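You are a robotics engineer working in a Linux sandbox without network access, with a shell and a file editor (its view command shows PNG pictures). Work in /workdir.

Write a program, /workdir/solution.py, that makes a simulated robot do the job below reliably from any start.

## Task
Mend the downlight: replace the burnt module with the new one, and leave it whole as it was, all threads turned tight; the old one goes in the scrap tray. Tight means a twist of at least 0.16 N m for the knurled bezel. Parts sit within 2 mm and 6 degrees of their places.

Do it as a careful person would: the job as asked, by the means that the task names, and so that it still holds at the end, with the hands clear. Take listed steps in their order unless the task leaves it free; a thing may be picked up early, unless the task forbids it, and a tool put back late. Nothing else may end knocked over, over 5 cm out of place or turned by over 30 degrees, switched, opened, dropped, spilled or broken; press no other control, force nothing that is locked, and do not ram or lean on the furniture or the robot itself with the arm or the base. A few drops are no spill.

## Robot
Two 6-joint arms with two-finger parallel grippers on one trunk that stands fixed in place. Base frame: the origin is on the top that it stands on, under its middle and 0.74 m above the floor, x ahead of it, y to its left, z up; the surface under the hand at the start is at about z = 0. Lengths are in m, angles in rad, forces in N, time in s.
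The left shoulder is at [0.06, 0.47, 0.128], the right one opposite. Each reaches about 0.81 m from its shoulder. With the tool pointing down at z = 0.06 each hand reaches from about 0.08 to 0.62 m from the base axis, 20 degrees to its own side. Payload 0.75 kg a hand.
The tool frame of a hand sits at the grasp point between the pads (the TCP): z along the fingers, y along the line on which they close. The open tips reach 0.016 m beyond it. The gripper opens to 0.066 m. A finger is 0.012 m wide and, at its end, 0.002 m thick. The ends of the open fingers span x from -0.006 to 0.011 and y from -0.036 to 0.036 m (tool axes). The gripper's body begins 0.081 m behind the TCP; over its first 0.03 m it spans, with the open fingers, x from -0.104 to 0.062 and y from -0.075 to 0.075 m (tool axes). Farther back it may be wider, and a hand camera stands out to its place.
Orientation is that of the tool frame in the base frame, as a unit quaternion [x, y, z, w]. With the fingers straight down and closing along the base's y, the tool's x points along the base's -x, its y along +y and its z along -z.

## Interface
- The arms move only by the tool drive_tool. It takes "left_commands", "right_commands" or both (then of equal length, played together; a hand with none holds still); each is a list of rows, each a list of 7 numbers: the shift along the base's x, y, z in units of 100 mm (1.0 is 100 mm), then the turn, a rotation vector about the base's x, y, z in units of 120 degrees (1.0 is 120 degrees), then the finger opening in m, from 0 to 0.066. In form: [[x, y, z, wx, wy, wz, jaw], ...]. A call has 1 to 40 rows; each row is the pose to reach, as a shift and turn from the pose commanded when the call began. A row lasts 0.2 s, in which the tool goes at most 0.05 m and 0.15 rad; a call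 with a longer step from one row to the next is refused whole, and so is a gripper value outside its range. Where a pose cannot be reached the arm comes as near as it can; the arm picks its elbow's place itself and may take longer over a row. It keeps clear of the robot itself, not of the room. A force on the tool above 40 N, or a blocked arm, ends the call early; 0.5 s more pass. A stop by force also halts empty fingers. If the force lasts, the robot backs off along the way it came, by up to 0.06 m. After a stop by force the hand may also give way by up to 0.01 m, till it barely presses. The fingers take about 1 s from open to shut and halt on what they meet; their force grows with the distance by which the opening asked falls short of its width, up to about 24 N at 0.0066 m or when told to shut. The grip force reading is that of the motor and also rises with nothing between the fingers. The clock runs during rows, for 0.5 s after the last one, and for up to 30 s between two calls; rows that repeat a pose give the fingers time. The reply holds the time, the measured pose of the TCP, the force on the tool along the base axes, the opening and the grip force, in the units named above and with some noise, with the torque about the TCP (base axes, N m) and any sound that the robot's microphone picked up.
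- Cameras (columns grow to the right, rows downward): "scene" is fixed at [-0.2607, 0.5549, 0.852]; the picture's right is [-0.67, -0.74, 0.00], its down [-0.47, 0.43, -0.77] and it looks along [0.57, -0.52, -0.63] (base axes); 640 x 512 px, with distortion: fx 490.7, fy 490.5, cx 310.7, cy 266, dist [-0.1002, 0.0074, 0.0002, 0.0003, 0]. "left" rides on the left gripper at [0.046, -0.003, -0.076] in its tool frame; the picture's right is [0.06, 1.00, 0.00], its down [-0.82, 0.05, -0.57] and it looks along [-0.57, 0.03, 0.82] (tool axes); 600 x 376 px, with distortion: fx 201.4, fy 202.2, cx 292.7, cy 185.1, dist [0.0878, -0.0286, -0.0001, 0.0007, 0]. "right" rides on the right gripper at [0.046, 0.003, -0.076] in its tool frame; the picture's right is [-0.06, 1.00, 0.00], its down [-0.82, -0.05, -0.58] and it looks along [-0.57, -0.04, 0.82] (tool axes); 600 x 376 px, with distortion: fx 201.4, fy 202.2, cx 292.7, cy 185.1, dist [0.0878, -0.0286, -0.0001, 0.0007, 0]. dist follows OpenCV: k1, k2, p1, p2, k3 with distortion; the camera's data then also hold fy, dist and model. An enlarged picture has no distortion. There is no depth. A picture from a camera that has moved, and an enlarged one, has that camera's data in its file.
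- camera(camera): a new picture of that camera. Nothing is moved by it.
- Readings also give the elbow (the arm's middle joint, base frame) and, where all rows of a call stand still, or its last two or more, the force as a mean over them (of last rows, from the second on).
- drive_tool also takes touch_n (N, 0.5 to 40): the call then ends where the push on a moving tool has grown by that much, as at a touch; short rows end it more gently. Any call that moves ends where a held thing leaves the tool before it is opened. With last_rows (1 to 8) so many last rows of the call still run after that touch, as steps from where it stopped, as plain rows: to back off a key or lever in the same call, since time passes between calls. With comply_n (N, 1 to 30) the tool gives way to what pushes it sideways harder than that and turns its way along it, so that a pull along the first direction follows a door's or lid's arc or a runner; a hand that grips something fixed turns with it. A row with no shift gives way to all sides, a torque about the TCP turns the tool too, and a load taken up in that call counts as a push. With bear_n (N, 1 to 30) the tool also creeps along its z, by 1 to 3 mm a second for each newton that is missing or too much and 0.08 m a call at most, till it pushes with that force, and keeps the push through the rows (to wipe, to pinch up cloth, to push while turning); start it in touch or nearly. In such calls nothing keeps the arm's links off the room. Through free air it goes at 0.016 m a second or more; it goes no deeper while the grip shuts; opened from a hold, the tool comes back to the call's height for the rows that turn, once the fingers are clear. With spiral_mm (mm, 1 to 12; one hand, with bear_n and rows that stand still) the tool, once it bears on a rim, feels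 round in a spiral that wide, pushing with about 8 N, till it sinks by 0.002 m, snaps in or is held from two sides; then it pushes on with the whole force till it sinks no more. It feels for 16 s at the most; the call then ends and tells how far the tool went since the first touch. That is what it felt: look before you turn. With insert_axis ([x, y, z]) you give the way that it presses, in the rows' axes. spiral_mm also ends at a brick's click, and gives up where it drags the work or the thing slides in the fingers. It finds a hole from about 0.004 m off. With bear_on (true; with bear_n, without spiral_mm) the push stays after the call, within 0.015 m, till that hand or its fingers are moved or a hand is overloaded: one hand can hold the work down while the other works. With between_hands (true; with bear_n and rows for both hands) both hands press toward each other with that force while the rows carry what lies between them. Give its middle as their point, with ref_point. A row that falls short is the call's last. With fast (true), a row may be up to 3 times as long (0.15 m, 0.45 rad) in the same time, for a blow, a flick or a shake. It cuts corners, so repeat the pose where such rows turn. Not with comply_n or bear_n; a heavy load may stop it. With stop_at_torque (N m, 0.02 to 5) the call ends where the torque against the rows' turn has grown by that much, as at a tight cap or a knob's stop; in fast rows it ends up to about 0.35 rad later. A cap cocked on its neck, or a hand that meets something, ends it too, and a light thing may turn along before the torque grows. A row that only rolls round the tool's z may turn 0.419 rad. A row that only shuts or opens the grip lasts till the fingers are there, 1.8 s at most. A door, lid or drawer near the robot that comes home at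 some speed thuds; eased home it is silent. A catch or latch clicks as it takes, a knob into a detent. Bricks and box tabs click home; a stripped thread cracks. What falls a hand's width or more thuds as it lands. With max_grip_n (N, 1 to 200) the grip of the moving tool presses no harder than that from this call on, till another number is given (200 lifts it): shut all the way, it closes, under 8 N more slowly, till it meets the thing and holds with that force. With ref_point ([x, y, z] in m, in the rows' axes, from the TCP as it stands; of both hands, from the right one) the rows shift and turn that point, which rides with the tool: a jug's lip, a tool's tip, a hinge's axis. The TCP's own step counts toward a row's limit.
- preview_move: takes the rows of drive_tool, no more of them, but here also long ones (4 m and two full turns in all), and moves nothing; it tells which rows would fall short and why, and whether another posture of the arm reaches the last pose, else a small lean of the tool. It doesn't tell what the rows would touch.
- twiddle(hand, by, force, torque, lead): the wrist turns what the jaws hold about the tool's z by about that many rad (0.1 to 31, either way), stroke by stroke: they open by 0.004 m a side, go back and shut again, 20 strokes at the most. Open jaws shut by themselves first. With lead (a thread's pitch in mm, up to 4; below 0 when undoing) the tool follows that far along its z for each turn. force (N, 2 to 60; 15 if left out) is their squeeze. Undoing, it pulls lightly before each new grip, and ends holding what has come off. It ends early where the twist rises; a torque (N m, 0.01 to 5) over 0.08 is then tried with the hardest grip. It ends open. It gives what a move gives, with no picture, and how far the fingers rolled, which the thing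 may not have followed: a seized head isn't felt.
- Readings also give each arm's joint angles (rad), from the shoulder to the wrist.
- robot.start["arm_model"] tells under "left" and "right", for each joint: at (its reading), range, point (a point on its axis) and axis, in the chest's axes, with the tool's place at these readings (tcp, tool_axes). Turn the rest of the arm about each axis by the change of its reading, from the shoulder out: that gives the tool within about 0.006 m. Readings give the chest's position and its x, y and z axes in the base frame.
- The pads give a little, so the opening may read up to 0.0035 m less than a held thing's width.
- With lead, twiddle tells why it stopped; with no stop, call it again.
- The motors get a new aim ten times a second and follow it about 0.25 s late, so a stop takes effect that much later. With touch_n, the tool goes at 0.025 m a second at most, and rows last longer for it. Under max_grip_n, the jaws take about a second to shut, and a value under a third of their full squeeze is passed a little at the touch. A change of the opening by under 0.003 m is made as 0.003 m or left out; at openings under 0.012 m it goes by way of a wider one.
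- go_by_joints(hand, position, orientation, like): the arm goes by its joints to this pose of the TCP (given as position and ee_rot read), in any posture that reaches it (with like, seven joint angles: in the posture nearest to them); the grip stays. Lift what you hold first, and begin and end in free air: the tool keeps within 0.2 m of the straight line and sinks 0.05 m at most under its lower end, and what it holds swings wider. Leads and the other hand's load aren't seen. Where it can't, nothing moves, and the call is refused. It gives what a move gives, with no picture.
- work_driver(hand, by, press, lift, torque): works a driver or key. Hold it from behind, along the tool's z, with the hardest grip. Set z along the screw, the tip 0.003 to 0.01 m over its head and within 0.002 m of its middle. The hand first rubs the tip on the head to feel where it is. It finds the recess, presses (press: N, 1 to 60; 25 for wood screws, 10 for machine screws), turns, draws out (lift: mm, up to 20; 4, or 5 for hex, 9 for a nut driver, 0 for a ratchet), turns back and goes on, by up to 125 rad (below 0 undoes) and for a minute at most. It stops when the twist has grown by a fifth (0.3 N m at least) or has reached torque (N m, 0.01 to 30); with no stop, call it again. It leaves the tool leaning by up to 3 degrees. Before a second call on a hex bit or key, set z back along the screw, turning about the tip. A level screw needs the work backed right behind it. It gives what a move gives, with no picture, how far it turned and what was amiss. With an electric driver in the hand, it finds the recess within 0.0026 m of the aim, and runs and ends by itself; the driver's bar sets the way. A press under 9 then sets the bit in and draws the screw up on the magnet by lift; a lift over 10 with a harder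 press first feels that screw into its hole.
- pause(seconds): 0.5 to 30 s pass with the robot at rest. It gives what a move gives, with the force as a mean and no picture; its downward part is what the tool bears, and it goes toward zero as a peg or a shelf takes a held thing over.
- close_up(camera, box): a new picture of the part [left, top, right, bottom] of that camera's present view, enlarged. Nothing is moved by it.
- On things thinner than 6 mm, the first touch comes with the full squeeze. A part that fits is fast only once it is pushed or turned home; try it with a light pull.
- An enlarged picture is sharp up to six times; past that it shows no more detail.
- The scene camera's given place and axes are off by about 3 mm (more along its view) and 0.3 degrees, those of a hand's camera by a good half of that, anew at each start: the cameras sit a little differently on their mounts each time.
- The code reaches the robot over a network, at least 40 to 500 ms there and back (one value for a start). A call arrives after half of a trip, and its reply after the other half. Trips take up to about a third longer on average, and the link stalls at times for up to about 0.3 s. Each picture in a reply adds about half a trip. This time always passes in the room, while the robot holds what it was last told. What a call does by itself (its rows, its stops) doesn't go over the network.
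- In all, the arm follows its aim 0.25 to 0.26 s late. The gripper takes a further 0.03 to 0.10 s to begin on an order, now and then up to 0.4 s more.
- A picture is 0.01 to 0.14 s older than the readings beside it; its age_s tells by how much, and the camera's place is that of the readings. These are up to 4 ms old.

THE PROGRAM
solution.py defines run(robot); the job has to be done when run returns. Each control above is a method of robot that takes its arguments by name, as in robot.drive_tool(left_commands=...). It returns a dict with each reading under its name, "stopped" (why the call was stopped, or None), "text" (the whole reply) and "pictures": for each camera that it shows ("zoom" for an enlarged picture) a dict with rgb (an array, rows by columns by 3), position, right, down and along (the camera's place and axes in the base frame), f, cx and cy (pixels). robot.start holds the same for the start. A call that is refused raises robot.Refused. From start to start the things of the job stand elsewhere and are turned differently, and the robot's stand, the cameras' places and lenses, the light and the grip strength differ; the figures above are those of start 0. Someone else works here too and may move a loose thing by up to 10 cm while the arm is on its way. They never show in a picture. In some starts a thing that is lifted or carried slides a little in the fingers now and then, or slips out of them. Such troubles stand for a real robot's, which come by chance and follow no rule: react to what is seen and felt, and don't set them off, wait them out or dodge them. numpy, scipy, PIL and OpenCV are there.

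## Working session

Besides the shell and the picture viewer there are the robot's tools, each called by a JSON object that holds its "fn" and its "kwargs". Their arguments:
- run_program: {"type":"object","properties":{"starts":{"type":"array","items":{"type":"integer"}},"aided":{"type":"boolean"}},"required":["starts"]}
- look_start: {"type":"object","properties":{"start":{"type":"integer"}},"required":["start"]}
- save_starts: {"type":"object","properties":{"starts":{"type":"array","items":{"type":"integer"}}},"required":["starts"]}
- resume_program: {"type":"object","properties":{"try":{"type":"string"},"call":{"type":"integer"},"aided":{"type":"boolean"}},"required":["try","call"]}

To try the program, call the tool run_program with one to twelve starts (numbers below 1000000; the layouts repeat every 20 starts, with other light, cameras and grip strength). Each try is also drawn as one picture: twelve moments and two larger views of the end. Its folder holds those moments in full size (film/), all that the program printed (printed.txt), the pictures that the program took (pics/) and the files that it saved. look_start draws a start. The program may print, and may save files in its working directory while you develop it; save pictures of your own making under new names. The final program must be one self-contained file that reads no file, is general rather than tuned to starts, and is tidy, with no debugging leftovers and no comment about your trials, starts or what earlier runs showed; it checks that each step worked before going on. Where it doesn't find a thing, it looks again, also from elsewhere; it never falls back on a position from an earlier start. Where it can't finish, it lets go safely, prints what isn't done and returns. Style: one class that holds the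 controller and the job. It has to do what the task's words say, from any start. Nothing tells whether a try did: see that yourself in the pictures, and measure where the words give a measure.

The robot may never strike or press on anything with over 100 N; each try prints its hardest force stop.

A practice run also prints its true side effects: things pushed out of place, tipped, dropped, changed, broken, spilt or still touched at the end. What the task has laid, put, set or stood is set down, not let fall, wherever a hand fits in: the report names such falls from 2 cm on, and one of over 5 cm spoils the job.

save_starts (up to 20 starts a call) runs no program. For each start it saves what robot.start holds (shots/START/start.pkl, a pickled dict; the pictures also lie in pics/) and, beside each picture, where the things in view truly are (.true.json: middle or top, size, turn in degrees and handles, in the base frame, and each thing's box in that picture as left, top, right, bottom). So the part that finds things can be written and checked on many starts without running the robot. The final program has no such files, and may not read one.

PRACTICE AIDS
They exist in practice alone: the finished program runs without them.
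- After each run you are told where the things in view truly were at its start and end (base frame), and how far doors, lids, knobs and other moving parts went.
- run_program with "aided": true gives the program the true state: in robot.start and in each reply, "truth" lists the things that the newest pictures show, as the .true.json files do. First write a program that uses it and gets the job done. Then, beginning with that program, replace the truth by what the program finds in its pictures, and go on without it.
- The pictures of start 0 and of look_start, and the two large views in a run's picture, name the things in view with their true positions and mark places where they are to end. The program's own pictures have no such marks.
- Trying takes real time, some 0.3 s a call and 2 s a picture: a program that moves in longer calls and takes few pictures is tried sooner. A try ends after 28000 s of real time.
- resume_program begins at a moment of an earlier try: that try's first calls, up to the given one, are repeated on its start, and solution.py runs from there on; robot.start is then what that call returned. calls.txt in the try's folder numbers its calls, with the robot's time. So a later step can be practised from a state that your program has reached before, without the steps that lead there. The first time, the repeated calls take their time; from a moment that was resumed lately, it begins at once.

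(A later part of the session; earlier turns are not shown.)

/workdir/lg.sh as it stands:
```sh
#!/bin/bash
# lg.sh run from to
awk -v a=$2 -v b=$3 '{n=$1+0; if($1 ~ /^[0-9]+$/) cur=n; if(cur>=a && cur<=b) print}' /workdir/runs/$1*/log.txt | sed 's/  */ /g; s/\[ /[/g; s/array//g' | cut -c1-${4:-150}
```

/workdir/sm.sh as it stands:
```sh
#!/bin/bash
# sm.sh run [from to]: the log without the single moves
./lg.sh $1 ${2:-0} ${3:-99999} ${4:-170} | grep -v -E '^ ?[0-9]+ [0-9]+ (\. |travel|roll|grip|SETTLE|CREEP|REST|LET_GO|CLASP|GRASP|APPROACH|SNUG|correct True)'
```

```bash
cd /workdir && cat runs/032_start22/printed.txt | head -60; ./sm.sh 032_start22 | head -150
```

```text
FAULT tumble burnt module [-173.  144.   73.]
Trouble: dropped.
Trouble: the burnt module is stuck.
Trouble: the burnt module is stuck.
Trouble: the burnt module is stuck.
Trouble: stopped in row 1 (left hand): the force on the tool passed its limit at 46 N (the readings are from after the stop); the commanded pose is now the measured one.
Trouble: stopped in row 1 (left hand): the force on the tool passed its limit at 46 N (the readings are from after the stop); the commanded pose is now the measured one.
Trouble: the burnt module is stuck.
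Trouble: stopped in row 1 (left hand): the force on the tool passed its limit at 43 N (the readings are from after the stop); the commanded pose is now the measured one.
Trouble: stopped in row 1 (left hand): the force on the tool passed its limit at 48 N (the readings are from after the stop); the commanded pose is now the measured one.
Trouble: stopped in row 1 (left hand): the force on the tool passed its limit at 44 N (the readings are from after the stop); the commanded pose is now the measured one.
Trouble: stopped in row 1 (left hand): the force on the tool passed its limit at 40 N (the readings are from after the stop); the commanded pose is now the measured one.
Trouble: stopped in row 1 (left hand): the force on the tool passed its limit at 47 N (the readings are from after the stop); the commanded pose is now the measured one.
Trouble: stopped in row 1 (left hand): the force on the tool passed its limit at 44 N (the readings are from after the stop); the commanded pose is now the measured one.
Not done: the burnt module is not in the scrap tray; the new module is not fitted; the reflector is not fitted; the lens is not fitted; the bezel is not fitted; the bezel is not tightened on the mended lamp.
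 0 0 ==== step {}
 0 0 SURVEY
 1 0 locate lamp [272. -94.] 10
 3 8 ==== step {'burn': [272, -94, 68, 0], 'refl': [272, -94, 80, 0], 'lens': [272, -94, 91, 0], 'beze': [272, -94, 79, 0]}
 4 8 locate scrap tray [266. 192.] 0
 4 8 ==== step {'burn': [272, -94, 68, 0], 'refl': [272, -94, 80, 0], 'lens': [272, -94, 91, 0], 'beze': [272, -94, 79, 0]}
 4 8 FIND
 4 8 scan scene new module
 6 8 sight scene [97.78 -253.33 0. ] ['new '] share 0.88 score 162 new module at [97.39 -255.21 2.85] tilt 0.3 yaw -76.2
 6 8 ==== step {'burn': [272, -94, 68, 0], 'refl': [272, -94, 80, 0], 'lens': [272, -94, 91, 0], 'beze': [272, -94, 79, 0], 'new ': [97, -255, 8, 0]}
 6 8 CALIBRATE
 20 47 ==== step {'burn': [272, -94, 68, 0], 'refl': [272, -94, 80, 0], 'lens': [272, -94, 91, 0], 'beze': [272, -94, 79, 0], 'new ': [97, -255, 8, 0]}
 20 47 UNSCREW
 33 67 inspect bezel at [0.03 -0.05 49.8 ] tilt 0.2 yaw 0.1 d [0.03 -0.05 0.43] 0.2
 41 83 inspect bezel at [-0.1 0.24 51.27] tilt 0.2 yaw 0.1 d [-0.1 0.24 0.45] 0.2
 48 98 inspect bezel at [-0.11 0.05 52.73] tilt 0.2 yaw 0.1 d [-0.11 0.05 0.48] 0.2
 60 118 inspect bezel at [-0.22 -0.04 53.16] tilt 0.2 yaw 0.1 d [-0.22 -0.04 -0.59] 0.2
 65 123 ==== step {'burn': [272, -94, 68, 0], 'refl': [272, -94, 80, 0], 'lens': [272, -94, 91, 0], 'beze': [272, -94, 79, 0], 'new ': [97, -255, 8, 0]}
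 65 123 TAKE bezel
 67 124 sight right [271.78 -94.04 79.02] ['burn', 'refl', 'lens', 'refl', 'beze'] share 0.85 score 126 bezel at [-0.29 -0.27 53.2 ] tilt 0.2 yaw -180.0
 88 145 inspect bezel at [-0.54 -0.23 108.81] tilt 0.5 yaw -179.6 d [-0.02 0.67 -0.1 ] 0.1
 88 145 ==== step {'burn': [272, -94, 68, 0], 'refl': [272, -94, 80, 0], 'lens': [272, -94, 91, 0], 'new ': [97, -255, 8, 0]}
 89 145 SET_DOWN right [150. -100. 0.]
 93 151 inspect bezel at [149.95 -99.1 13.06] tilt 0.2 yaw -164.3 d [-0.17 0.89 -0.54] 0.1
103 160 sight right [149.89 -99.48 26.16] ['beze'] share 0.99 score 161 bezel at [150.1 -98.61 0.13] tilt 0.4 yaw -0.0
103 160 ==== step {'burn': [272, -94, 68, 0], 'refl': [272, -94, 80, 0], 'lens': [272, -94, 91, 0], 'new ': [97, -255, 8, 0], 'beze': [150, -99, 26, 0]}
103 160 TAKE lens
105 163 sight right [272. -94. 84.] ['burn', 'refl', 'lens', 'refl'] share 0.96 score 222 reflector with its lens at [-0.02 -0.43 71.17] tilt 0.3 yaw -0.0
116 174 inspect reflector with its lens at [1.05 -0.64 87.36] tilt 0.3 yaw -0.1 d [-0.68 0.01 -0.34] 0.1
116 174 ==== step {'burn': [272, -94, 68, 0], 'new ': [97, -255, 8, 0], 'beze': [150, -99, 26, 0]}
117 174 SET_DOWN right [170. -200. 0.]
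120 179 inspect reflector with its lens at [169.29 -200.7 12.75] tilt 0.6 yaw 8.2 d [-0.09 0.89 -0.3 ] 0.2
129 187 sight right [170.34 -200.41 13.22] ['refl', 'lens', 'refl'] share 0.86 score 184 reflector with its lens at [170.66 -200.09 -0.09] tilt 0.6 yaw 0.0
129 187 ==== step {'burn': [272, -94, 68, 0], 'new ': [97, -255, 8, 0], 'beze': [150, -99, 26, 0], 'refl': [171, -200, 9, 0], 'lens': [171, -200, 20, 0]}
129 187 TAKE burnt module
132 192 sight right [272. -94. 67.5] ['burn'] share 0.84 score 135 burnt module at [-0.32 -0.75 59.94] tilt 0.1 yaw 0.0
143 202 inspect burnt module at [-0.06 -0.93 79.4 ] tilt 0.6 yaw -0.0 d [0.3 0.28 0.19] 0.1
143 202 ==== step {'new ': [97, -255, 8, 0], 'beze': [150, -99, 26, 0], 'refl': [171, -200, 9, 0], 'lens': [171, -200, 20, 0]}
144 202 SET_DOWN right [170. 10. 0.]
148 208 inspect burnt module at [169.35 10.63 13.27] tilt 0.2 yaw 16.8 d [-0.1 0.86 0.05] 0.1
158 216 sight right [169.75 9.69 8.39] ['burn'] share 0.79 score 123 burnt module at [170.31 10.89 0.35] tilt 0.1 yaw 180.0
158 216 ==== step {'new ': [97, -255, 8, 0], 'beze': [150, -99, 26, 0], 'refl': [171, -200, 9, 0], 'lens': [171, -200, 20, 0], 'burn': [170, 11, 8, 0]}
158 216 TAKE burnt module
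162 227 sight left [170.33 10.88 7.5 ] ['burn'] share 0.82 score 131 burnt module at [166.36 15.99 -1.24] tilt 2.9 yaw 0.0
172 237 inspect burnt module at [179.21 12.4 11.91] tilt 0.2 yaw -1.2 d [1.35 -0.15 -0.07] 0.3
172 237 ==== step {'new ': [97, -255, 8, 0], 'beze': [150, -99, 26, 0], 'refl': [171, -200, 9, 0], 'lens': [171, -200, 20, 0]}
FAULT tumble burnt module [-173. 144. 73.]
Trouble: dropped.
176 244 ==== recover {'new ': [97, -255, 8, 0], 'beze': [150, -99, 26, 0], 'refl': [171, -200, 9, 0], 'lens': [171, -200, 20, 0]}
183 252 REVIEW
187 261 sight right [272. -94. 0.] ['burn'] None
189 266 sight right [272. -94. 0.] ['burn'] None
191 272 sight right [272. -94. 0.] ['burn'] None
191 272 ==== step {'new ': [97, -255, 8, 0], 'beze': [150, -99, 26, 0], 'refl': [171, -200, 9, 0], 'lens': [171, -200, 20, 0]}
191 272 FIND
191 272 scan scene burnt module
193 272 sight scene [97.5 82.5 0. ] ['burn'] share 0.72 score 103 burnt module at [83.97 77.83 3.69] tilt 0.2 yaw 180.0
193 272 ==== step {'new ': [97, -255, 8, 0], 'beze': [150, -99, 26, 0], 'refl': [171, -200, 9, 0], 'lens': [171, -200, 20, 0], 'burn': [84, 78, 8, 0]}
193 272 TAKE burnt module
197 288 sight left [83.97 77.83 7.59] ['burn'] share 0.85 score 138 burnt module at [78.12 77.14 3.79] tilt 3.3 yaw -0.0
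Trouble: the burnt module is stuck.
222 314 ==== recover {'new ': [97, -255, 8, 0], 'beze': [150, -99, 26, 0], 'refl': [171, -200, 9, 0], 'lens': [171, -200, 20, 0], 'burn': [82, 87, 8, 2]}
228 320 REVIEW
231 330 sight right [272. -94. 0.] [] None
232 333 sight right [272. -94. 0.] [] None
233 338 sight right [272. -94. 0.] [] None
233 338 ==== step {'new ': [97, -255, 8, 0], 'beze': [150, -99, 26, 0], 'refl': [171, -200, 9, 0], 'lens': [171, -200, 20, 0], 'burn': [82, 87, 8, 2]}
233 338 TAKE burnt module
237 350 sight left [82.39 86.93 8.47] ['burn'] share 0.83 score 134 burnt module at [75.46 83.53 3.4 ] tilt 3.3 yaw -0.0
Trouble: the burnt module is stuck.
263 376 ==== recover {'new ': [97, -255, 8, 0], 'beze': [150, -99, 26, 0], 'refl': [171, -200, 9, 0], 'lens': [171, -200, 20, 0], 'burn': [83, 88, 7, 1]}
269 382 REVIEW
272 392 sight right [272. -94. 0.] [] None
273 395 sight right [272. -94. 0.] [] None
274 400 sight right [272. -94. 0.] [] None
274 400 ==== step {'new ': [97, -255, 8, 0], 'beze': [150, -99, 26, 0], 'refl': [171, -200, 9, 0], 'lens': [171, -200, 20, 0], 'burn': [83, 88, 7, 1]}
274 400 TAKE burnt module
278 412 sight left [83.08 87.64 7.39] ['burn'] share 0.82 score 130 burnt module at [72.83 86.48 3.15] tilt 3.4 yaw -0.0
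Trouble: the burnt module is stuck.
306 439 ==== recover {'new ': [97, -255, 8, 0], 'beze': [150, -99, 26, 0], 'refl': [171, -200, 9, 0], 'lens': [171, -200, 20, 0], 'burn': [81, 92, 7, 1]}
312 445 REVIEW
315 455 sight right [272. -94. 0.] [] None
316 458 sight right [272. -94. 0.] [] None
317 463 sight right [272. -94. 0.] [] None
317 463 ==== step {'new ': [97, -255, 8, 0], 'beze': [150, -99, 26, 0], 'refl': [171, -200, 9, 0], 'lens': [171, -200, 20, 0], 'burn': [81, 92, 7, 1]}
317 463 TAKE burnt module
321 475 sight left [80.55 91.95 7.42] ['burn'] share 0.82 score 132 burnt module at [71.53 89.92 2.89] tilt 3.3 yaw -0.0
332 486 >> ['stops so far: 1, the hardest at 46 N', 'stopped in row 1 (left hand): the force on the tool passed its limit at 46 N (the readings are from after the stop); 
Trouble: stopped in row 1 (left hand): the force on the tool passed its limit at 46 N (the readings are from after the stop); the commanded pose is now the measured one.
332 486 ==== recover {'new ': [97, -255, 8, 0], 'beze': [150, -99, 26, 0], 'refl': [171, -200, 9, 0], 'lens': [171, -200, 20, 0]}
333 488 >> ['stops so far: 1, the hardest at 46 N']
334 489 >> ['stops so far: 1, the hardest at 46 N']
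335 490 >> ['stops so far: 1, the hardest at 46 N']
336 491 >> ['stops so far: 1, the hardest at 46 N']
337 492 >> ['stops so far: 1, the hardest at 46 N']
338 493 >> ['stops so far: 1, the hardest at 46 N']
338 493 REVIEW
339 494 >> ['stops so far: 1, the hardest at 46 N']
340 499 >> ['stops so far: 1, the hardest at 46 N']
341 503 >> ['stops so far: 1, the hardest at 46 N']
342 503 sight right [272. -94. 0.] ['burn'] None
343 507 >> ['stops so far: 1, the hardest at 46 N']
344 507 sight right [272. -94. 0.] ['burn'] None
345 514 >> ['stops so far: 1, the hardest at 46 N']
346 514 sight right [272. -94. 0.] ['burn'] None
346 514 ==== step {'new ': [97, -255, 8, 0], 'beze': [150, -99, 26, 0], 'refl': [171, -200, 9, 0], 'lens': [171, -200, 20, 0]}
346 514 FIND
346 514 scan scene burnt module
348 514 sight scene [91.67 96.67 0. ] ['burn'] share 0.66 score 86 burnt module at [77.12 90.48 3.32] tilt 0.3 yaw -120.0
348 514 ==== step {'new ': [97, -255, 8, 0], 'beze': [150, -99, 26, 0], 'refl': [171, -200, 9, 0], 'lens': [171, -200, 20, 0], 'burn': [77, 90, 8, 0]}
348 514 TAKE burnt module
349 523 >> ['stops so far: 1, the hardest at 46 N']
350 529 >> ['stops so far: 1, the hardest at 46 N']
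351 530 >> ['stops so far: 1, the hardest at 46 N']
352 530 sight left [77.12 90.48 7.6 ] ['burn'] share 0.82 score 131 burnt module at [71.44 90.12 2.4 ] tilt 3.4 yaw 180.0
353 532 >> ['stops so far: 1, the hardest at 46 N']
354 533 >> ['stops so far: 1, the hardest at 46 N']
355 534 >> ['stops so far: 1, the hardest at 46 N']
356 535 >> ['stops so far: 1, the hardest at 46 N']
357 536 >> ['stops so far: 1, the hardest at 46 N']
358 537 >> ['stops so far: 1, the hardest at 46 N']
359 538 >> ['stops so far: 1, the hardest at 46 N']
360 539 >> ['stops so far: 1, the hardest at 46 N']
361 540 >> ['stops so far: 1, the hardest at 46 N']
362 541 >> ['stops so far: 1, the hardest at 46 N']
363 542 >> ['stops so far: 1, the hardest at 46 N']
364 542 >> ['stops so far: 1, the hardest at 46 N']
365 543 >> ['stops so far: 1, the hardest at 46 N']
366 544 >> ['stops so far: 1, the hardest at 46 N']
367 545 >> ['stops so far: 1, the hardest at 46 N']
368 546 >> ['stops so far: 2, the hardest at 46 N', 'stopped in row 1 (left hand): the force on the tool passed its limit at 46 N (the readings are from after the stop); 
Trouble: stopped in row 1 (left hand): the force on the tool passed its limit at 46 N (the readings are from after the stop); the commanded pose is now the measured one.
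368 546 ==== recover {'new ': [97, -255, 8, 0], 'beze': [150, -99, 26, 0], 'refl': [171, -200, 9, 0], 'lens': [171, -200, 20, 0]}
369 548 >> ['stops so far: 2, the hardest at 46 N']
370 549 >> ['stops so far: 2, the hardest at 46 N']
371 550 >> ['stops so far: 2, the hardest at 46 N']
372 551 >> ['stops so far: 2, the hardest at 46 N']
373 552 >> ['stops so far: 2, the hardest at 46 N']
374 553 >> ['stops so far: 2, the hardest at 46 N']
375 554 >> ['stops so far: 2, the hardest at 46 N']
375 554 REVIEW
376 555 >> ['stops so far: 2, the hardest at 46 N']
377 560 >> ['stops so far: 2, the hardest at 46 N']
378 564 >> ['stops so far: 2, the hardest at 46 N']
379 564 sight right [272. -94. 0.] ['burn'] None
380 568 >> ['stops so far: 2, the hardest at 46 N']
381 568 sight right [272. -94. 0.] ['burn'] None
382 575 >> ['stops so far: 2, the hardest at 46 N']
383 575 sight right [272. -94. 0.] ['burn'] None
383 575 ==== step {'new ': [97, -255, 8, 0], 'beze': [150, -99, 26, 0], 'refl': [171, -200, 9, 0], 'lens': [171, -200, 20, 0]}
```

View /workdir/runs/032_start22/film.png

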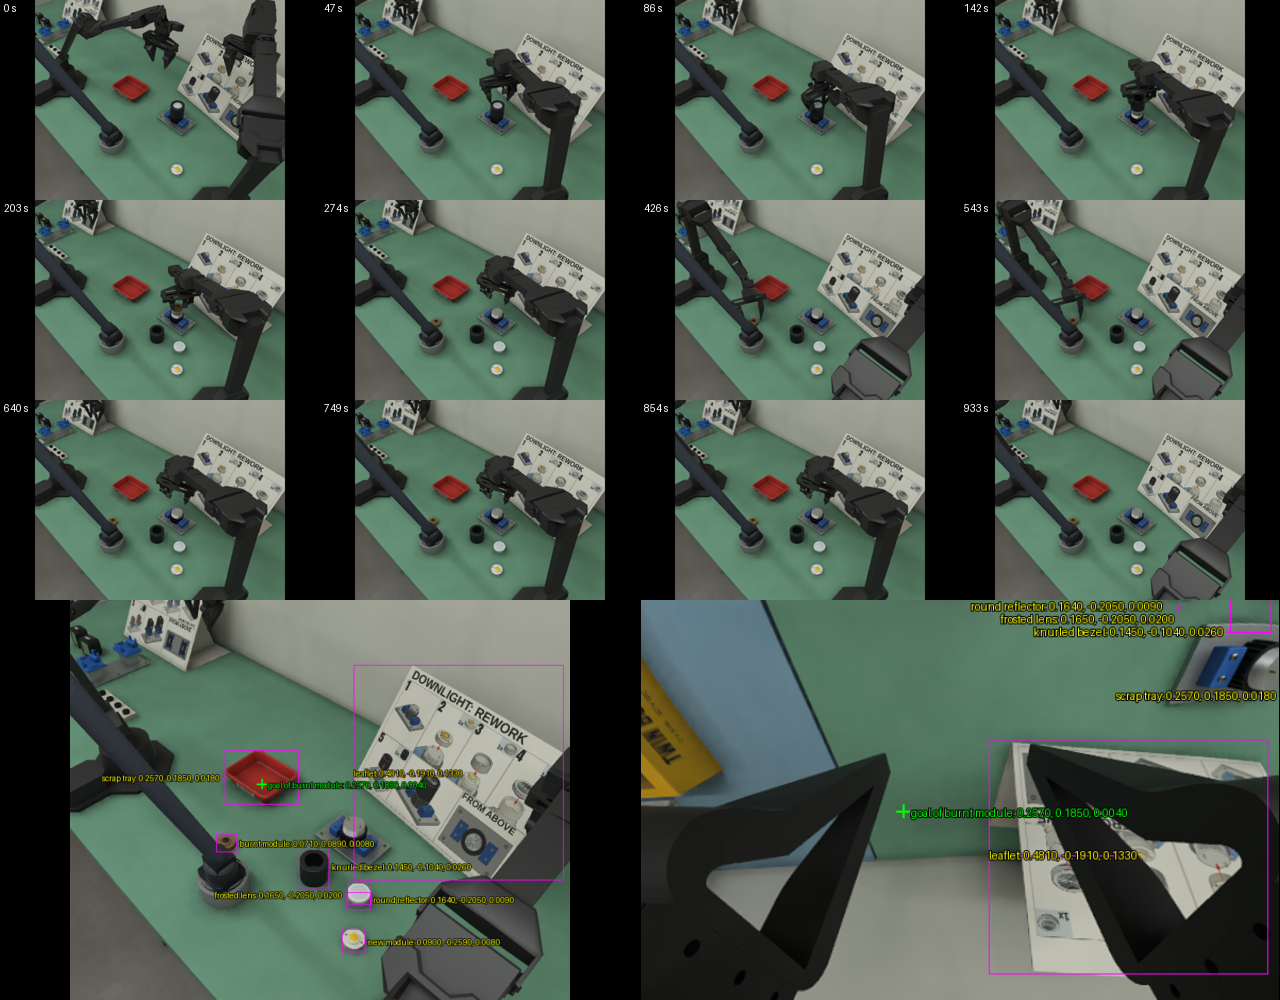

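```bash
cd /workdir && ./lg.sh 032_start22 193 225 190; echo; ./lg.sh 032_start22 317 336 190; ls runs/032_start22/film
```

```text
193 272 sight scene [97.5 82.5 0. ] ['burn'] share 0.72 score 103 burnt module at [83.97 77.83 3.69] tilt 0.2 yaw 180.0
193 272 ==== step {'new ': [97, -255, 8, 0], 'beze': [150, -99, 26, 0], 'refl': [171, -200, 9, 0], 'lens': [171, -200, 20, 0], 'burn': [84, 78, 8, 0]}
193 272 TAKE burnt module
193 272 REST right
194 281 travel err [-3.2 -0.9 2.1] r [-5.1 -376.9 262.1] tilt [0.4 0.2] q6 -0.00 F [-1.3, 0.2, -1.7] M [0.02, -0.03, -0.04] w 0.0655
194 281 APPROACH left burnt module 
195 287 travel err [-4.4 5.2 6.9] l [-175.3 206.4 65.4] tilt [-16.5 -26.8] q6 1.48 F [-0.7, 2.1, 0.8] M [0.04, 0.01, -0.02] w 0.0584
196 288 travel err [0.7 -0.2 0.7] l [-170.2 200.7 59.3] tilt [-16.5 -28.2] q6 1.57 F [-0.2, -0.3, 1.5] M [0.04, 0.04, -0.03] w 0.0584
197 288 correct True share 0.85 [6.34 3.78 0.06 -19.77 29.92 54.2 ]
197 288 sight left [83.97 77.83 7.59] ['burn'] share 0.85 score 138 burnt module at [78.12 77.14 3.79] tilt 3.3 yaw -0.0
197 288 GRASP left burnt module 
198 290 travel err [2.4 0.4 -0.7] l [-183.4 175. 26.3] tilt [-13.3 -29.3] q6 1.51 F [-0.3, 2.5, 0.4] M [0.03, -0.07, -0.07] w 0.0584
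198 290 CREEP left 0.007
199 291 . -7.0 l [-184.6 172.7 20.1] tilt [-13.1 -29.9] q6 1.58 F [0.7, -1.0, 1.4] M [0.05, 0.06, 0.03] w 0.0584
200 292 . -7.0 l [-185.4 175.8 13.1] tilt [-13.1 -29.9] q6 1.64 F [1.5, -1.0, 1.3] M [0.0, 0.04, -0.02] w 0.0584
201 293 . -4.1 l [-185.9 176.6 11.1] tilt [-13.5 -29.2] q6 1.62 F [1.3, 13.0, 11.2] M [0.04, -0.38, 0.36] w 0.058
201 293 SETTLE left 0.001
202 294 . -1.3 l [-185.4 175. 10.8] tilt [-13.5 -29.2] q6 1.62 F [0.1, 15.9, 14.0] M [0.05, -0.48, 0.42] w 0.0577
203 295 . -1.1 l [-185.2 174.6 10.8] tilt [-13.6 -29.1] q6 1.62 F [0.7, 19.9, 17.4] M [0.08, -0.6, 0.44] w 0.0575
204 296 . -1.1 l [-184.6 171.7 10.7] tilt [-13.5 -29.9] q6 1.66 F [1.1, 15.7, 17.6] M [0.15, -0.47, 0.45] w 0.0575
205 296 . -1.0 l [-184.9 172. 10.6] tilt [-13.3 -29.7] q6 1.64 F [2.0, 2.5, 8.1] M [0.05, 0.1, -0.17] w 0.0582
206 297 . -1.0 l [-184.9 172. 10.6] tilt [-13.3 -29.7] q6 1.64 F [3.8, -0.4, 5.2] M [0.07, 0.13, -0.17] w 0.0582
207 298 . -1.0 l [-184.9 172. 11. ] tilt [-13. -29.8] q6 1.63 F [3.6, -1.9, 6.6] M [0.08, 0.1, -0.12] w 0.058
208 300 . -1.2 l [-185.7 173.6 10.8] tilt [-13.3 -29.7] q6 1.65 F [1.0, -5.8, 5.2] M [-0.01, 0.11, 0.2] w 0.0578
209 300 . -1.1 l [-185.8 173.9 10.9] tilt [-13.6 -29.9] q6 1.68 F [2.9, 0.8, 12.5] M [0.14, 0.21, -0.02] w 0.0581
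210 301 . -1.1 l [-185.9 173.9 10.8] tilt [-13.6 -29.9] q6 1.67 F [1.4, 7.6, 14.4] M [0.02, -0.15, 0.19] w 0.0581
211 302 . -1.1 l [-185.9 173.8 10.7] tilt [-13.4 -29.4] q6 1.64 F [1.7, 7.1, 16.5] M [0.04, -0.15, 0.01] w 0.0581
212 303 . -1.0 l [-185.7 173.9 10.8] tilt [-13.6 -29.9] q6 1.67 F [1.2, 4.9, 18.5] M [0.05, -0.2, 0.24] w 0.0581
213 304 . -1.1 l [-185.8 173.8 10.7] tilt [-13.5 -29.6] q6 1.65 F [1.4, 7.3, 18.9] M [0.06, -0.04, -0.04] w 0.0581
214 306 grip l [-185.7 173.7 10.7] tilt [-13.5 -29.5] q6 1.64 F [2.1, 12.1, 20.7] M [0.06, -0.44, 0.28] w 0.0398
214 306 CREEP left 0.005
215 307 . 5.0 l [-186.6 176. 0.3] tilt [-0. -1.4] q6 1.56 F [1.9, -1.7, 2.5] M [-0.13, -0.21, -0.05] w 0.0398
216 308 . 5.0 l [-188.9 178.1 0.4] tilt [0.1 -0.8] q6 1.61 F [1.1, -4.1, 0.9] M [-0.02, 0.0, -0.02] w 0.0398
217 309 . 5.0 l [-189.7 181.2 1. ] tilt [0.3 -2. ] q6 1.54 F [-0.2, -0.3, -1.6] M [-0.02, -0.05, -0.02] w 0.0398
217 309 CREEP left 
217 309 LET_GO left
218 310 grip l [-189. 180.2 11.7] tilt [-14.1 -27.5] q6 1.52 F [0.1, 1.1, -3.1] M [-0.03, 0.02, -0.04] w 0.0547
218 310 CREEP left 0.008
219 311 . 8.0 l [-188.5 179.2 20.1] tilt [-13.6 -27.7] q6 1.46 F [-0.2, 0.2, -1.1] M [-0.07, -0.04, 0.03] w 0.0547
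220 312 . 8.0 l [-189.9 179.8 28.8] tilt [-14.4 -27.5] q6 1.43 F [0.0, 0.0, -2.2] M [-0.06, -0.06, 0.02] w 0.0547
221 313 . 5.5 l [-188.9 179.2 34.6] tilt [-14.4 -27.5] q6 1.40 F [0.4, 0.1, -2.1] M [0.01, -0.05, 0.04] w 0.0547
222 314 travel err [0.8 0.1 -0.2] l [-188.2 179.4 52.4] tilt [-14.3 -27.5] q6 1.29 F [-0.9, 0.2, -1.4] M [-0.06, 0.0, -0.02] w 0.0547
Trouble: the burnt module is stuck.
222 314 ==== recover {'new ': [97, -255, 8, 0], 'beze': [150, -99, 26, 0], 'refl': [171, -200, 9, 0], 'lens': [171, -200, 20, 0], 'burn': [82, 87, 8, 2]}
223 315 LET_GO left
223 315 CREEP left 0.008
224 316 . 8.0 l [-187.3 179.2 60.9] tilt [-14.1 -27.6] q6 1.25 F [0.2, 0.4, -1.1] M [-0.06, -0.02, 0.04] w 0.0547
225 317 . 8.0 l [-187. 180.2 68.9] tilt [-14.1 -27.5] q6 1.21 F [0.5, 0.0, -2.3] M [-0.04, 0.0, 0.01] w 0.0547

317 463 travel err [-1.8 0.9 -0.1] r [-1.9 0.9 129.9] tilt [13.5 3.6] q6 1.02 F [-0.8, -3.3, -0.9] M [0.07, 0.04, 0.0] w 0.0655
317 463 sight right [272. -94. 0.] [] None
317 463 ==== step {'new ': [97, -255, 8, 0], 'beze': [150, -99, 26, 0], 'refl': [171, -200, 9, 0], 'lens': [171, -200, 20, 0], 'burn': [81, 92, 7, 1]}
317 463 TAKE burnt module
317 463 REST right
318 468 travel err [-1. -0.9 2.3] r [-3. -377. 262.3] tilt [0.2 -0.3] q6 0.01 F [-1.4, 0.7, -2.0] M [0.07, -0.08, -0.01] w 0.0655
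318 468 APPROACH left burnt module 
319 474 travel err [-1.8 5.6 9.1] l [-178.5 222.3 67.4] tilt [-13.9 -28.4] q6 1.39 F [-0.5, 3.1, 0.3] M [0.05, -0.02, -0.04] w 0.0577
320 475 travel err [0.6 -1.1 0.4] l [-176.2 215.3 58.8] tilt [-14.1 -29.5] q6 1.47 F [-0.3, -0.6, 1.3] M [0.04, 0.03, -0.03] w 0.0577
321 475 correct True share 0.82 [5.15 3.99 -0.2 -20.66 24.76 58.09]
321 475 sight left [80.55 91.95 7.42] ['burn'] share 0.82 score 132 burnt module at [71.53 89.92 2.89] tilt 3.3 yaw -0.0
321 475 GRASP left burnt module 
322 477 travel err [1.4 1.6 -1.9] l [-191.6 188.8 25. ] tilt [-13.6 -29. ] q6 1.55 F [-1.1, 1.5, 0.3] M [0.02, -0.03, -0.03] w 0.0577
322 477 CREEP left 0.007
323 478 . -7.0 l [-192.7 186.3 18.5] tilt [-13.9 -29.7] q6 1.65 F [0.4, -0.7, 0.5] M [0.05, 0.03, -0.05] w 0.0577
324 479 . -7.0 l [-193.5 187.3 12.1] tilt [-14.1 -29.5] q6 1.70 F [-0.1, -0.7, 0.8] M [0.01, 0.06, -0.02] w 0.0577
325 480 . -3.1 l [-193.4 187.3 11.2] tilt [-14.4 -29.6] q6 1.73 F [-1.0, 6.3, 10.3] M [0.09, -0.18, 0.17] w 0.0577
325 480 SETTLE left 0.001
326 481 . -1.3 l [-193.1 186.9 11.3] tilt [-14.2 -29.2] q6 1.68 F [-2.1, 12.6, 14.3] M [-0.03, -0.29, 0.2] w 0.0568
327 482 . -1.4 l [-192.6 186.7 11. ] tilt [-14.4 -29.6] q6 1.73 F [0.8, 11.3, 17.8] M [0.24, -0.06, -0.03] w 0.0564
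328 483 . -1.2 l [-191.9 186.5 11.1] tilt [-13.9 -29.8] q6 1.72 F [2.5, 6.7, 15.9] M [0.31, 0.36, -0.33] w 0.058
329 484 . -1.3 l [-192.1 186.4 11. ] tilt [-13.8 -29.3] q6 1.68 F [-1.1, 14.8, 17.6] M [0.09, -0.2, 0.14] w 0.058
330 484 . -1.2 l [-191.9 186.6 11. ] tilt [-14. -29.7] q6 1.72 F [5.6, 16.1, 26.9] M [0.51, 0.36, -0.33] w 0.058
331 485 . -1.2 l [-192.1 186.5 11. ] tilt [-13.8 -29.5] q6 1.69 F [5.6, 17.7, 26.3] M [0.48, 0.38, -0.68] w 0.058
332 486 >> ['stops so far: 1, the hardest at 46 N', 'stopped in row 1 (left hand): the force on the tool passed its limit at 46 N (the readings are from after the stop); the commanded pose i
Trouble: stopped in row 1 (left hand): the force on the tool passed its limit at 46 N (the readings are from after the stop); the commanded pose is now the measured one.
332 486 ==== recover {'new ': [97, -255, 8, 0], 'beze': [150, -99, 26, 0], 'refl': [171, -200, 9, 0], 'lens': [171, -200, 20, 0]}
333 488 >> ['stops so far: 1, the hardest at 46 N']
333 488 LET_GO left
333 488 CREEP left 0.008
334 489 >> ['stops so far: 1, the hardest at 46 N']
334 489 . 8.0 l [-191.5 188.1 18.9] tilt [-13.6 -28.8] q6 1.57 F [-0.4, 0.4, -2.5] M [0.01, -0.04, 0.02] w 0.0577
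335 490 >> ['stops so far: 1, the hardest at 46 N']
335 490 . 8.0 l [-191.4 186.2 26.8] tilt [-13.6 -29.2] q6 1.54 F [-0.4, -0.2, -2.7] M [-0.02, -0.03, 0.01] w 0.0577
336 491 >> ['stops so far: 1, the hardest at 46 N']
336 491 . 8.0 l [-191.2 186.2 34.8] tilt [-13.5 -29.3] q6 1.48 F [-0.1, 0.1, -1.4] M [-0.01, -0.02, -0.02] w 0.0577
00_0s.png
01_47s.png
02_86s.png
03_142s.png
04_203s.png
05_274s.png
06_426s.png
07_543s.png
08_640s.png
09_749s.png
10_854s.png
11_933s.png
```

```bash
cd /workdir && cat runs/032_start25/printed.txt | cut -c1-150| head -40; ./sm.sh 032_start25 | grep -v 'stops so far: [0-9]*, the hardest at [0-9]* N.\]' | sed -n 30,90p
```

```text
Trouble: the bezel is not in the hand as it should be.
FAULT tumble burnt module [-141.  132.   24.]
Trouble: dropped.
Trouble: stopped in row 9 (left hand): the force on the tool passed its limit at 48 N (the readings are from after the stop); the commanded pose is no
Trouble: stopped in row 2 (left hand): the force on the tool passed its limit at 43 N (the readings are from after the stop); the commanded pose is no
Trouble: stopped in row 2 (left hand): the force on the tool passed its limit at 42 N (the readings are from after the stop); the commanded pose is no
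Trouble: stopped in row 2 (left hand): the force on the tool passed its limit at 49 N (the readings are from after the stop); the commanded pose is no
Trouble: stopped in row 2 (left hand): the force on the tool passed its limit at 47 N (the readings are from after the stop); the commanded pose is no
Trouble: stopped in row 2 (left hand): the force on the tool passed its limit at 58 N (the readings are from after the stop); the commanded pose is no
Trouble: stopped in row 2 (left hand): the force on the tool passed its limit at 41 N (the readings are from after the stop); the commanded pose is no
Trouble: stopped in row 2 (left hand): the force on the tool passed its limit at 42 N (the readings are from after the stop); the commanded pose is no
Trouble: stopped in row 2 (left hand): the force on the tool passed its limit at 42 N (the readings are from after the stop); the commanded pose is no
Trouble: stopped in row 2 (left hand): the force on the tool passed its limit at 44 N (the readings are from after the stop); the commanded pose is no
Trouble: stopped in row 2 (left hand): the force on the tool passed its limit at 45 N (the readings are from after the stop); the commanded pose is no
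Trouble: stopped in row 1 (left hand): the force on the tool passed its limit at 40 N (the readings are from after the stop); the commanded pose is no
Trouble: stopped in row 1 (left hand): the force on the tool passed its limit at 44 N (the readings are from after the stop); the commanded pose is no
Trouble: stopped in row 1 (left hand): the force on the tool passed its limit at 40 N (the readings are from after the stop); the commanded pose is no
Not done: the burnt module is not in the scrap tray; the new module is not fitted; the reflector is not fitted; the lens is not fitted; the bezel is n
111 156 sight scene [193.29 -100.39 0. ] ['beze'] share 0.94 score 148 bezel at [191.53 -99.61 2.39] tilt 0.1 yaw 0.0
111 156 ==== step {'burn': [317, -102, 68, 0], 'new ': [289, -264, 8, 0], 'refl': [317, -103, 80, 0], 'lens': [317, -103, 90, 0], 'beze': [192, -100, 26, 0]}
111 156 TAKE lens
113 158 sight right [317.1 -103.21 83.68] ['burn', 'refl', 'lens', 'refl'] share 0.96 score 223 reflector with its lens at [0.15 -1.01 70.86] tilt 0.3 yaw 0.0
124 169 inspect reflector with its lens at [0.32 -0.74 87.2 ] tilt 0.2 yaw 0.1 d [0.02 -0.94 0.1 ] 0.2
124 169 ==== step {'burn': [317, -102, 68, 0], 'new ': [289, -264, 8, 0], 'beze': [192, -100, 26, 0]}
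125 169 SET_DOWN right [180. -200. 0.]
128 174 inspect reflector with its lens at [180.15 -200.74 12.18] tilt 0.5 yaw 12.4 d [1.14 0.21 -0.52] 0.1
137 181 sight right [180.35 -200.32 13.66] ['refl', 'lens', 'refl'] share 0.86 score 184 reflector with its lens at [181.27 -200.15 0.45] tilt 0.3 yaw 0.0
137 181 ==== step {'burn': [317, -102, 68, 0], 'new ': [289, -264, 8, 0], 'beze': [192, -100, 26, 0], 'refl': [181, -200, 9, 0], 'lens': [181, -200, 20, 0]}
137 181 TAKE burnt module
140 185 sight right [316.8 -102.4 67.5] ['burn'] share 0.92 score 157 burnt module at [-0.08 -0.42 60.16] tilt 0.1 yaw -0.0
153 196 inspect burnt module at [1.67 -0.58 79.95] tilt 0.5 yaw -0.2 d [0.1 -0.26 0.11] 0.4
153 196 ==== step {'new ': [289, -264, 8, 0], 'beze': [192, -100, 26, 0], 'refl': [181, -200, 9, 0], 'lens': [181, -200, 20, 0]}
154 196 SET_DOWN right [250. 30. 0.]
158 201 inspect burnt module at [255.69 30.62 15.01] tilt 0.4 yaw 13.8 d [1.14 -0.52 -0.62] 0.2
169 210 sight right [251.29 30.98 7.45] ['burn'] share 0.84 score 135 burnt module at [252.2 31.03 -0.46] tilt 0.1 yaw 180.0
169 210 ==== step {'new ': [289, -264, 8, 0], 'beze': [192, -100, 26, 0], 'refl': [181, -200, 9, 0], 'lens': [181, -200, 20, 0], 'burn': [252, 31, 8, 0]}
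169 210 TAKE burnt module
173 220 sight left [252.18 31.06 7.5 ] ['burn'] share 0.82 score 129 burnt module at [256.35 44.14 -5.81] tilt 3.0 yaw 0.0
183 229 inspect burnt module at [260.18 29.62 12.36] tilt 0.2 yaw 0.8 d [0.1 0.25 0.16] 0.2
183 229 ==== step {'new ': [289, -264, 8, 0], 'beze': [192, -100, 26, 0], 'refl': [181, -200, 9, 0], 'lens': [181, -200, 20, 0]}
FAULT tumble burnt module [-141. 132. 24.]
Trouble: dropped.
192 246 ==== recover {'new ': [289, -264, 8, 0], 'beze': [192, -100, 26, 0], 'refl': [181, -200, 9, 0], 'lens': [181, -200, 20, 0]}
200 254 REVIEW
204 265 sight right [316.8 -102.4 0. ] ['burn'] None
206 269 sight right [316.8 -102.4 0. ] ['burn'] None
208 275 sight right [316.8 -102.4 0. ] ['burn'] None
208 275 ==== step {'new ': [289, -264, 8, 0], 'beze': [192, -100, 26, 0], 'refl': [181, -200, 9, 0], 'lens': [181, -200, 20, 0]}
208 275 FIND
208 275 scan scene burnt module
210 275 sight scene [164.09 37.27 0. ] ['burn'] share 0.80 score 125 burnt module at [164.72 38.28 3.21] tilt 0.3 yaw 180.0
210 275 ==== step {'new ': [289, -264, 8, 0], 'beze': [192, -100, 26, 0], 'refl': [181, -200, 9, 0], 'lens': [181, -200, 20, 0], 'burn': [165, 38, 8, 0]}
210 275 TAKE burnt module
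213 283 sight left [164.72 38.28 7.62] ['burn'] share 0.79 score 91 burnt module at [170.65 36.28 13.96] tilt 2.7 yaw 0.4
215 288 >> ['stops so far: 1, the hardest at 48 N', 'stopped in row 9 (left hand): the force on the tool passed its limit at 48 N (the readings are from after the stop); 
Trouble: stopped in row 9 (left hand): the force on the tool passed its limit at 48 N (the readings are from after the stop); the commanded pose is now the measured one.
215 288 ==== recover {'new ': [289, -264, 8, 0], 'beze': [192, -100, 26, 0], 'refl': [181, -200, 9, 0], 'lens': [181, -200, 20, 0]}
217 290 >> ['stops so far: 2, the hardest at 48 N', 'stopped in row 2 (left hand): the force on the tool passed its limit at 43 N (the readings are from after the stop); 
Trouble: stopped in row 2 (left hand): the force on the tool passed its limit at 43 N (the readings are from after the stop); the commanded pose is now the measured one.
217 290 ==== recover {'new ': [289, -264, 8, 0], 'beze': [192, -100, 26, 0], 'refl': [181, -200, 9, 0], 'lens': [181, -200, 20, 0]}
219 293 >> ['stops so far: 3, the hardest at 48 N', 'stopped in row 2 (left hand): the force on the tool passed its limit at 42 N (the readings are from after the stop); 
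Trouble: stopped in row 2 (left hand): the force on the tool passed its limit at 42 N (the readings are from after the stop); the commanded pose is now the measured one.
219 293 ==== recover {'new ': [289, -264, 8, 0], 'beze': [192, -100, 26, 0], 'refl': [181, -200, 9, 0], 'lens': [181, -200, 20, 0]}
221 296 >> ['stops so far: 4, the hardest at 49 N', 'stopped in row 2 (left hand): the force on the tool passed its limit at 49 N (the readings are from after the stop); 
Trouble: stopped in row 2 (left hand): the force on the tool passed its limit at 49 N (the readings are from after the stop); the commanded pose is now the measured one.
221 296 ==== recover {'new ': [289, -264, 8, 0], 'beze': [192, -100, 26, 0], 'refl': [181, -200, 9, 0], 'lens': [181, -200, 20, 0]}
223 298 >> ['stops so far: 5, the hardest at 49 N', 'stopped in row 2 (left hand): the force on the tool passed its limit at 47 N (the readings are from after the stop); 
Trouble: stopped in row 2 (left hand): the force on the tool passed its limit at 47 N (the readings are from after the stop); the commanded pose is now the measured one.
223 298 ==== recover {'new ': [289, -264, 8, 0], 'beze': [192, -100, 26, 0], 'refl': [181, -200, 9, 0], 'lens': [181, -200, 20, 0]}
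225 301 >> ['stops so far: 6, the hardest at 58 N', 'stopped in row 2 (left hand): the force on the tool passed its limit at 58 N (the readings are from after the stop); 
Trouble: stopped in row 2 (left hand): the force on the tool passed its limit at 58 N (the readings are from after the stop); the commanded pose is now the measured one.
225 301 ==== recover {'new ': [289, -264, 8, 0], 'beze': [192, -100, 26, 0], 'refl': [181, -200, 9, 0], 'lens': [181, -200, 20, 0]}
227 303 >> ['stops so far: 7, the hardest at 58 N', 'stopped in row 2 (left hand): the force on the tool passed its limit at 41 N (the readings are from after the stop); 
Trouble: stopped in row 2 (left hand): the force on the tool passed its limit at 41 N (the readings are from after the stop); the commanded pose is now the measured one.
227 303 ==== recover {'new ': [289, -264, 8, 0], 'beze': [192, -100, 26, 0], 'refl': [181, -200, 9, 0], 'lens': [181, -200, 20, 0]}
229 306 >> ['stops so far: 8, the hardest at 58 N', 'stopped in row 2 (left hand): the force on the tool passed its limit at 42 N (the readings are from after the stop); 
Trouble: stopped in row 2 (left hand): the force on the tool passed its limit at 42 N (the readings are from after the stop); the commanded pose is now the measured one.
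229 306 ==== recover {'new ': [289, -264, 8, 0], 'beze': [192, -100, 26, 0], 'refl': [181, -200, 9, 0], 'lens': [181, -200, 20, 0]}
231 308 >> ['stops so far: 9, the hardest at 58 N', 'stopped in row 2 (left hand): the force on the tool passed its limit at 42 N (the readings are from after the stop); 
```

```bash
cd /workdir && ./lg.sh 032_start25 183 224 220 | grep -v "hardest at [0-9]* N'\]"
```

```text
183 229 inspect burnt module at [260.18 29.62 12.36] tilt 0.2 yaw 0.8 d [0.1 0.25 0.16] 0.2
183 229 ==== step {'new ': [289, -264, 8, 0], 'beze': [192, -100, 26, 0], 'refl': [181, -200, 9, 0], 'lens': [181, -200, 20, 0]}
184 230 travel err [0.2 0.1 -0.1] l [-57.2 133.2 27. ] tilt [0.1 -0.4] q6 0.01 F [-0.3, 0.5, -2.1] M [-0.02, 0.02, 0.0] w 0.0396
187 240 travel err [-14.9 79.1 -57.2] l [-146.4 133.4 21.1] tilt [10. -23.] q6 -3.06 F [2.1, -8.3, -0.5] M [0.05, 0.01, -0.05] w 0.0396
190 243 travel err [-9.7 78.4 -54.7] l [-141.4 132.5 23.6] tilt [10.7 -22.2] q6 -3.06 F [0.7, -3.5, -0.7] M [-0.03, -0.03, 0.03] w 0.0396
FAULT tumble burnt module [-141. 132. 24.]
191 244 grip l [-141.5 132.4 23.4] tilt [10.6 -22.1] q6 -3.06 F [0.8, -1.4, 0.6] M [0.07, 0.02, 0.02] w 0.0656
192 246 grip l [-141.5 132.4 23.4] tilt [10.6 -22.1] q6 -3.06 F [0.2, -0.7, -0.4] M [0.02, 0.01, -0.03] w 0.0
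Trouble: dropped.
192 246 ==== recover {'new ': [289, -264, 8, 0], 'beze': [192, -100, 26, 0], 'refl': [181, -200, 9, 0], 'lens': [181, -200, 20, 0]}
193 248 LET_GO left
194 249 grip l [-141.5 132.4 23.4] tilt [-12.5 34.4] q6 -3.06 F [0.2, 0.0, -0.5] M [0.0, 0.02, -0.02] w 0.055
194 249 CREEP left 0.008
195 250 . 8.0 l [-142. 133.5 23.1] tilt [-12.7 34.7] q6 -3.06 F [2.1, -6.6, -1.1] M [-0.06, -0.02, 0.04] w 0.055
196 250 . 8.0 l [-144. 136.1 34.6] tilt [-12.9 34.5] q6 -3.06 F [2.2, -8.2, -0.8] M [0.04, 0.0, 0.01] w 0.055
197 251 . 8.0 l [-144.1 136.3 34.6] tilt [-12.9 34.5] q6 -3.06 F [2.5, -8.5, -0.2] M [0.06, 0.02, -0.01] w 0.055
198 252 . 8.0 l [-144.2 136.8 40.3] tilt [-12.9 34.3] q6 -3.06 F [1.9, -7.5, -0.6] M [-0.04, -0.05, -0.02] w 0.055
199 253 . 5.7 l [-144.5 138. 47.1] tilt [-12.8 34.1] q6 -3.06 F [1.3, -6.1, -1.3] M [0.0, -0.02, -0.02] w 0.055
200 254 travel err [-2.5 8.6 -11.2] l [-146.6 145.5 53. ] tilt [-11.2 28.7] q6 -3.06 F [1.8, -5.1, -0.1] M [-0.01, 0.0, 0.01] w 0.055
200 254 REVIEW
200 254 REST left
201 256 travel err [-13.4 25.9 -87.9] l [-158.1 175.3 50.1] tilt [-3.6 3.7] q6 -3.06 F [0.7, -3.3, -0.8] M [0.01, -0.04, 0.0] w 0.055
202 262 travel err [-25.4 -206.5 -44.3] l [-80.7 358.1 231.4] tilt [-40.4 -36.5] q6 -1.69 F [0.3, -0.7, 0.3] M [0.12, -0.02, 0.01] w 0.055
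203 265 travel err [-6.5 -0.1 -5.3] r [-6.7 -0.2 124.6] tilt [7.4 11. ] q6 0.03 F [-1.0, -2.0, -0.4] M [0.0, -0.01, -0.04] w 0.0658
204 265 sight right [316.8 -102.4 0. ] ['burn'] None
205 269 travel err [0.5 0.3 0.4] r [0.6 0.3 130.4] tilt [-2.5 14. ] q6 -0.94 F [-2.0, -2.3, -1.0] M [-0.04, -0.05, -0.04] w 0.0658
206 269 sight right [316.8 -102.4 0. ] ['burn'] None
207 275 travel err [-1.5 0.8 1.1] r [-1.5 0.8 131.1] tilt [14.1 2.2] q6 0.98 F [-1.2, -2.7, 0.0] M [0.02, 0.01, 0.03] w 0.0658
208 275 sight right [316.8 -102.4 0. ] ['burn'] None
208 275 ==== step {'new ': [289, -264, 8, 0], 'beze': [192, -100, 26, 0], 'refl': [181, -200, 9, 0], 'lens': [181, -200, 20, 0]}
208 275 FIND
208 275 scan scene burnt module
210 275 sight scene [164.09 37.27 0. ] ['burn'] share 0.80 score 125 burnt module at [164.72 38.28 3.21] tilt 0.3 yaw 180.0
210 275 ==== step {'new ': [289, -264, 8, 0], 'beze': [192, -100, 26, 0], 'refl': [181, -200, 9, 0], 'lens': [181, -200, 20, 0], 'burn': [165, 38, 8, 0]}
210 275 TAKE burnt module
210 275 REST right
211 282 travel err [-4.5 -2.1 2.5] r [-51.1 -369.8 262.5] tilt [1. -0.1] q6 0.02 F [0.2, -0.7, -0.9] M [0.02, -0.04, -0.04] w 0.0658
211 282 APPROACH left burnt module 
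212 283 travel err [83.9 207.8 148.8] l [-81.2 358. 231.5] tilt [-40.1 -36.6] q6 -1.68 F [1.2, -0.4, -1.5] M [0.0, 0.03, -0.04] w 0.058
213 283 sight left [164.72 38.28 7.62] ['burn'] share 0.79 score 91 burnt module at [170.65 36.28 13.96] tilt 2.7 yaw 0.4
213 283 GRASP left burnt module 
214 286 travel err [73.1 224.1 186.8] l [-82. 358.1 231.2] tilt [-39.8 -36.8] q6 -1.69 F [2.3, -0.1, -2.0] M [0.03, -0.03, -0.01] w 0.058
214 286 CREEP left 0.007
215 288 >> ['stops so far: 1, the hardest at 48 N', 'stopped in row 9 (left hand): the force on the tool passed its limit at 48 N (the readings are from after the stop); the commanded pose is now the measured one']
Trouble: stopped in row 9 (left hand): the force on the tool passed its limit at 48 N (the readings are from after the stop); the commanded pose is now the measured one.
215 288 ==== recover {'new ': [289, -264, 8, 0], 'beze': [192, -100, 26, 0], 'refl': [181, -200, 9, 0], 'lens': [181, -200, 20, 0]}
216 289 LET_GO left
216 289 CREEP left 0.008
217 290 >> ['stops so far: 2, the hardest at 48 N', 'stopped in row 2 (left hand): the force on the tool passed its limit at 43 N (the readings are from after the stop); the commanded pose is now the measured one']
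Trouble: stopped in row 2 (left hand): the force on the tool passed its limit at 43 N (the readings are from after the stop); the commanded pose is now the measured one.
217 290 ==== recover {'new ': [289, -264, 8, 0], 'beze': [192, -100, 26, 0], 'refl': [181, -200, 9, 0], 'lens': [181, -200, 20, 0]}
218 292 LET_GO left
218 292 CREEP left 0.008
219 293 >> ['stops so far: 3, the hardest at 48 N', 'stopped in row 2 (left hand): the force on the tool passed its limit at 42 N (the readings are from after the stop); the commanded pose is now the measured one']
Trouble: stopped in row 2 (left hand): the force on the tool passed its limit at 42 N (the readings are from after the stop); the commanded pose is now the measured one.
219 293 ==== recover {'new ': [289, -264, 8, 0], 'beze': [192, -100, 26, 0], 'refl': [181, -200, 9, 0], 'lens': [181, -200, 20, 0]}
220 294 LET_GO left
220 294 CREEP left 0.008
221 296 >> ['stops so far: 4, the hardest at 49 N', 'stopped in row 2 (left hand): the force on the tool passed its limit at 49 N (the readings are from after the stop); the commanded pose is now the measured one']
Trouble: stopped in row 2 (left hand): the force on the tool passed its limit at 49 N (the readings are from after the stop); the commanded pose is now the measured one.
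221 296 ==== recover {'new ': [289, -264, 8, 0], 'beze': [192, -100, 26, 0], 'refl': [181, -200, 9, 0], 'lens': [181, -200, 20, 0]}
222 297 LET_GO left
222 297 CREEP left 0.008
223 298 >> ['stops so far: 5, the hardest at 49 N', 'stopped in row 2 (left hand): the force on the tool passed its limit at 47 N (the readings are from after the stop); the commanded pose is now the measured one']
Trouble: stopped in row 2 (left hand): the force on the tool passed its limit at 47 N (the readings are from after the stop); the commanded pose is now the measured one.
223 298 ==== recover {'new ': [289, -264, 8, 0], 'beze': [192, -100, 26, 0], 'refl': [181, -200, 9, 0], 'lens': [181, -200, 20, 0]}
224 300 LET_GO left
224 300 CREEP left 0.008
```

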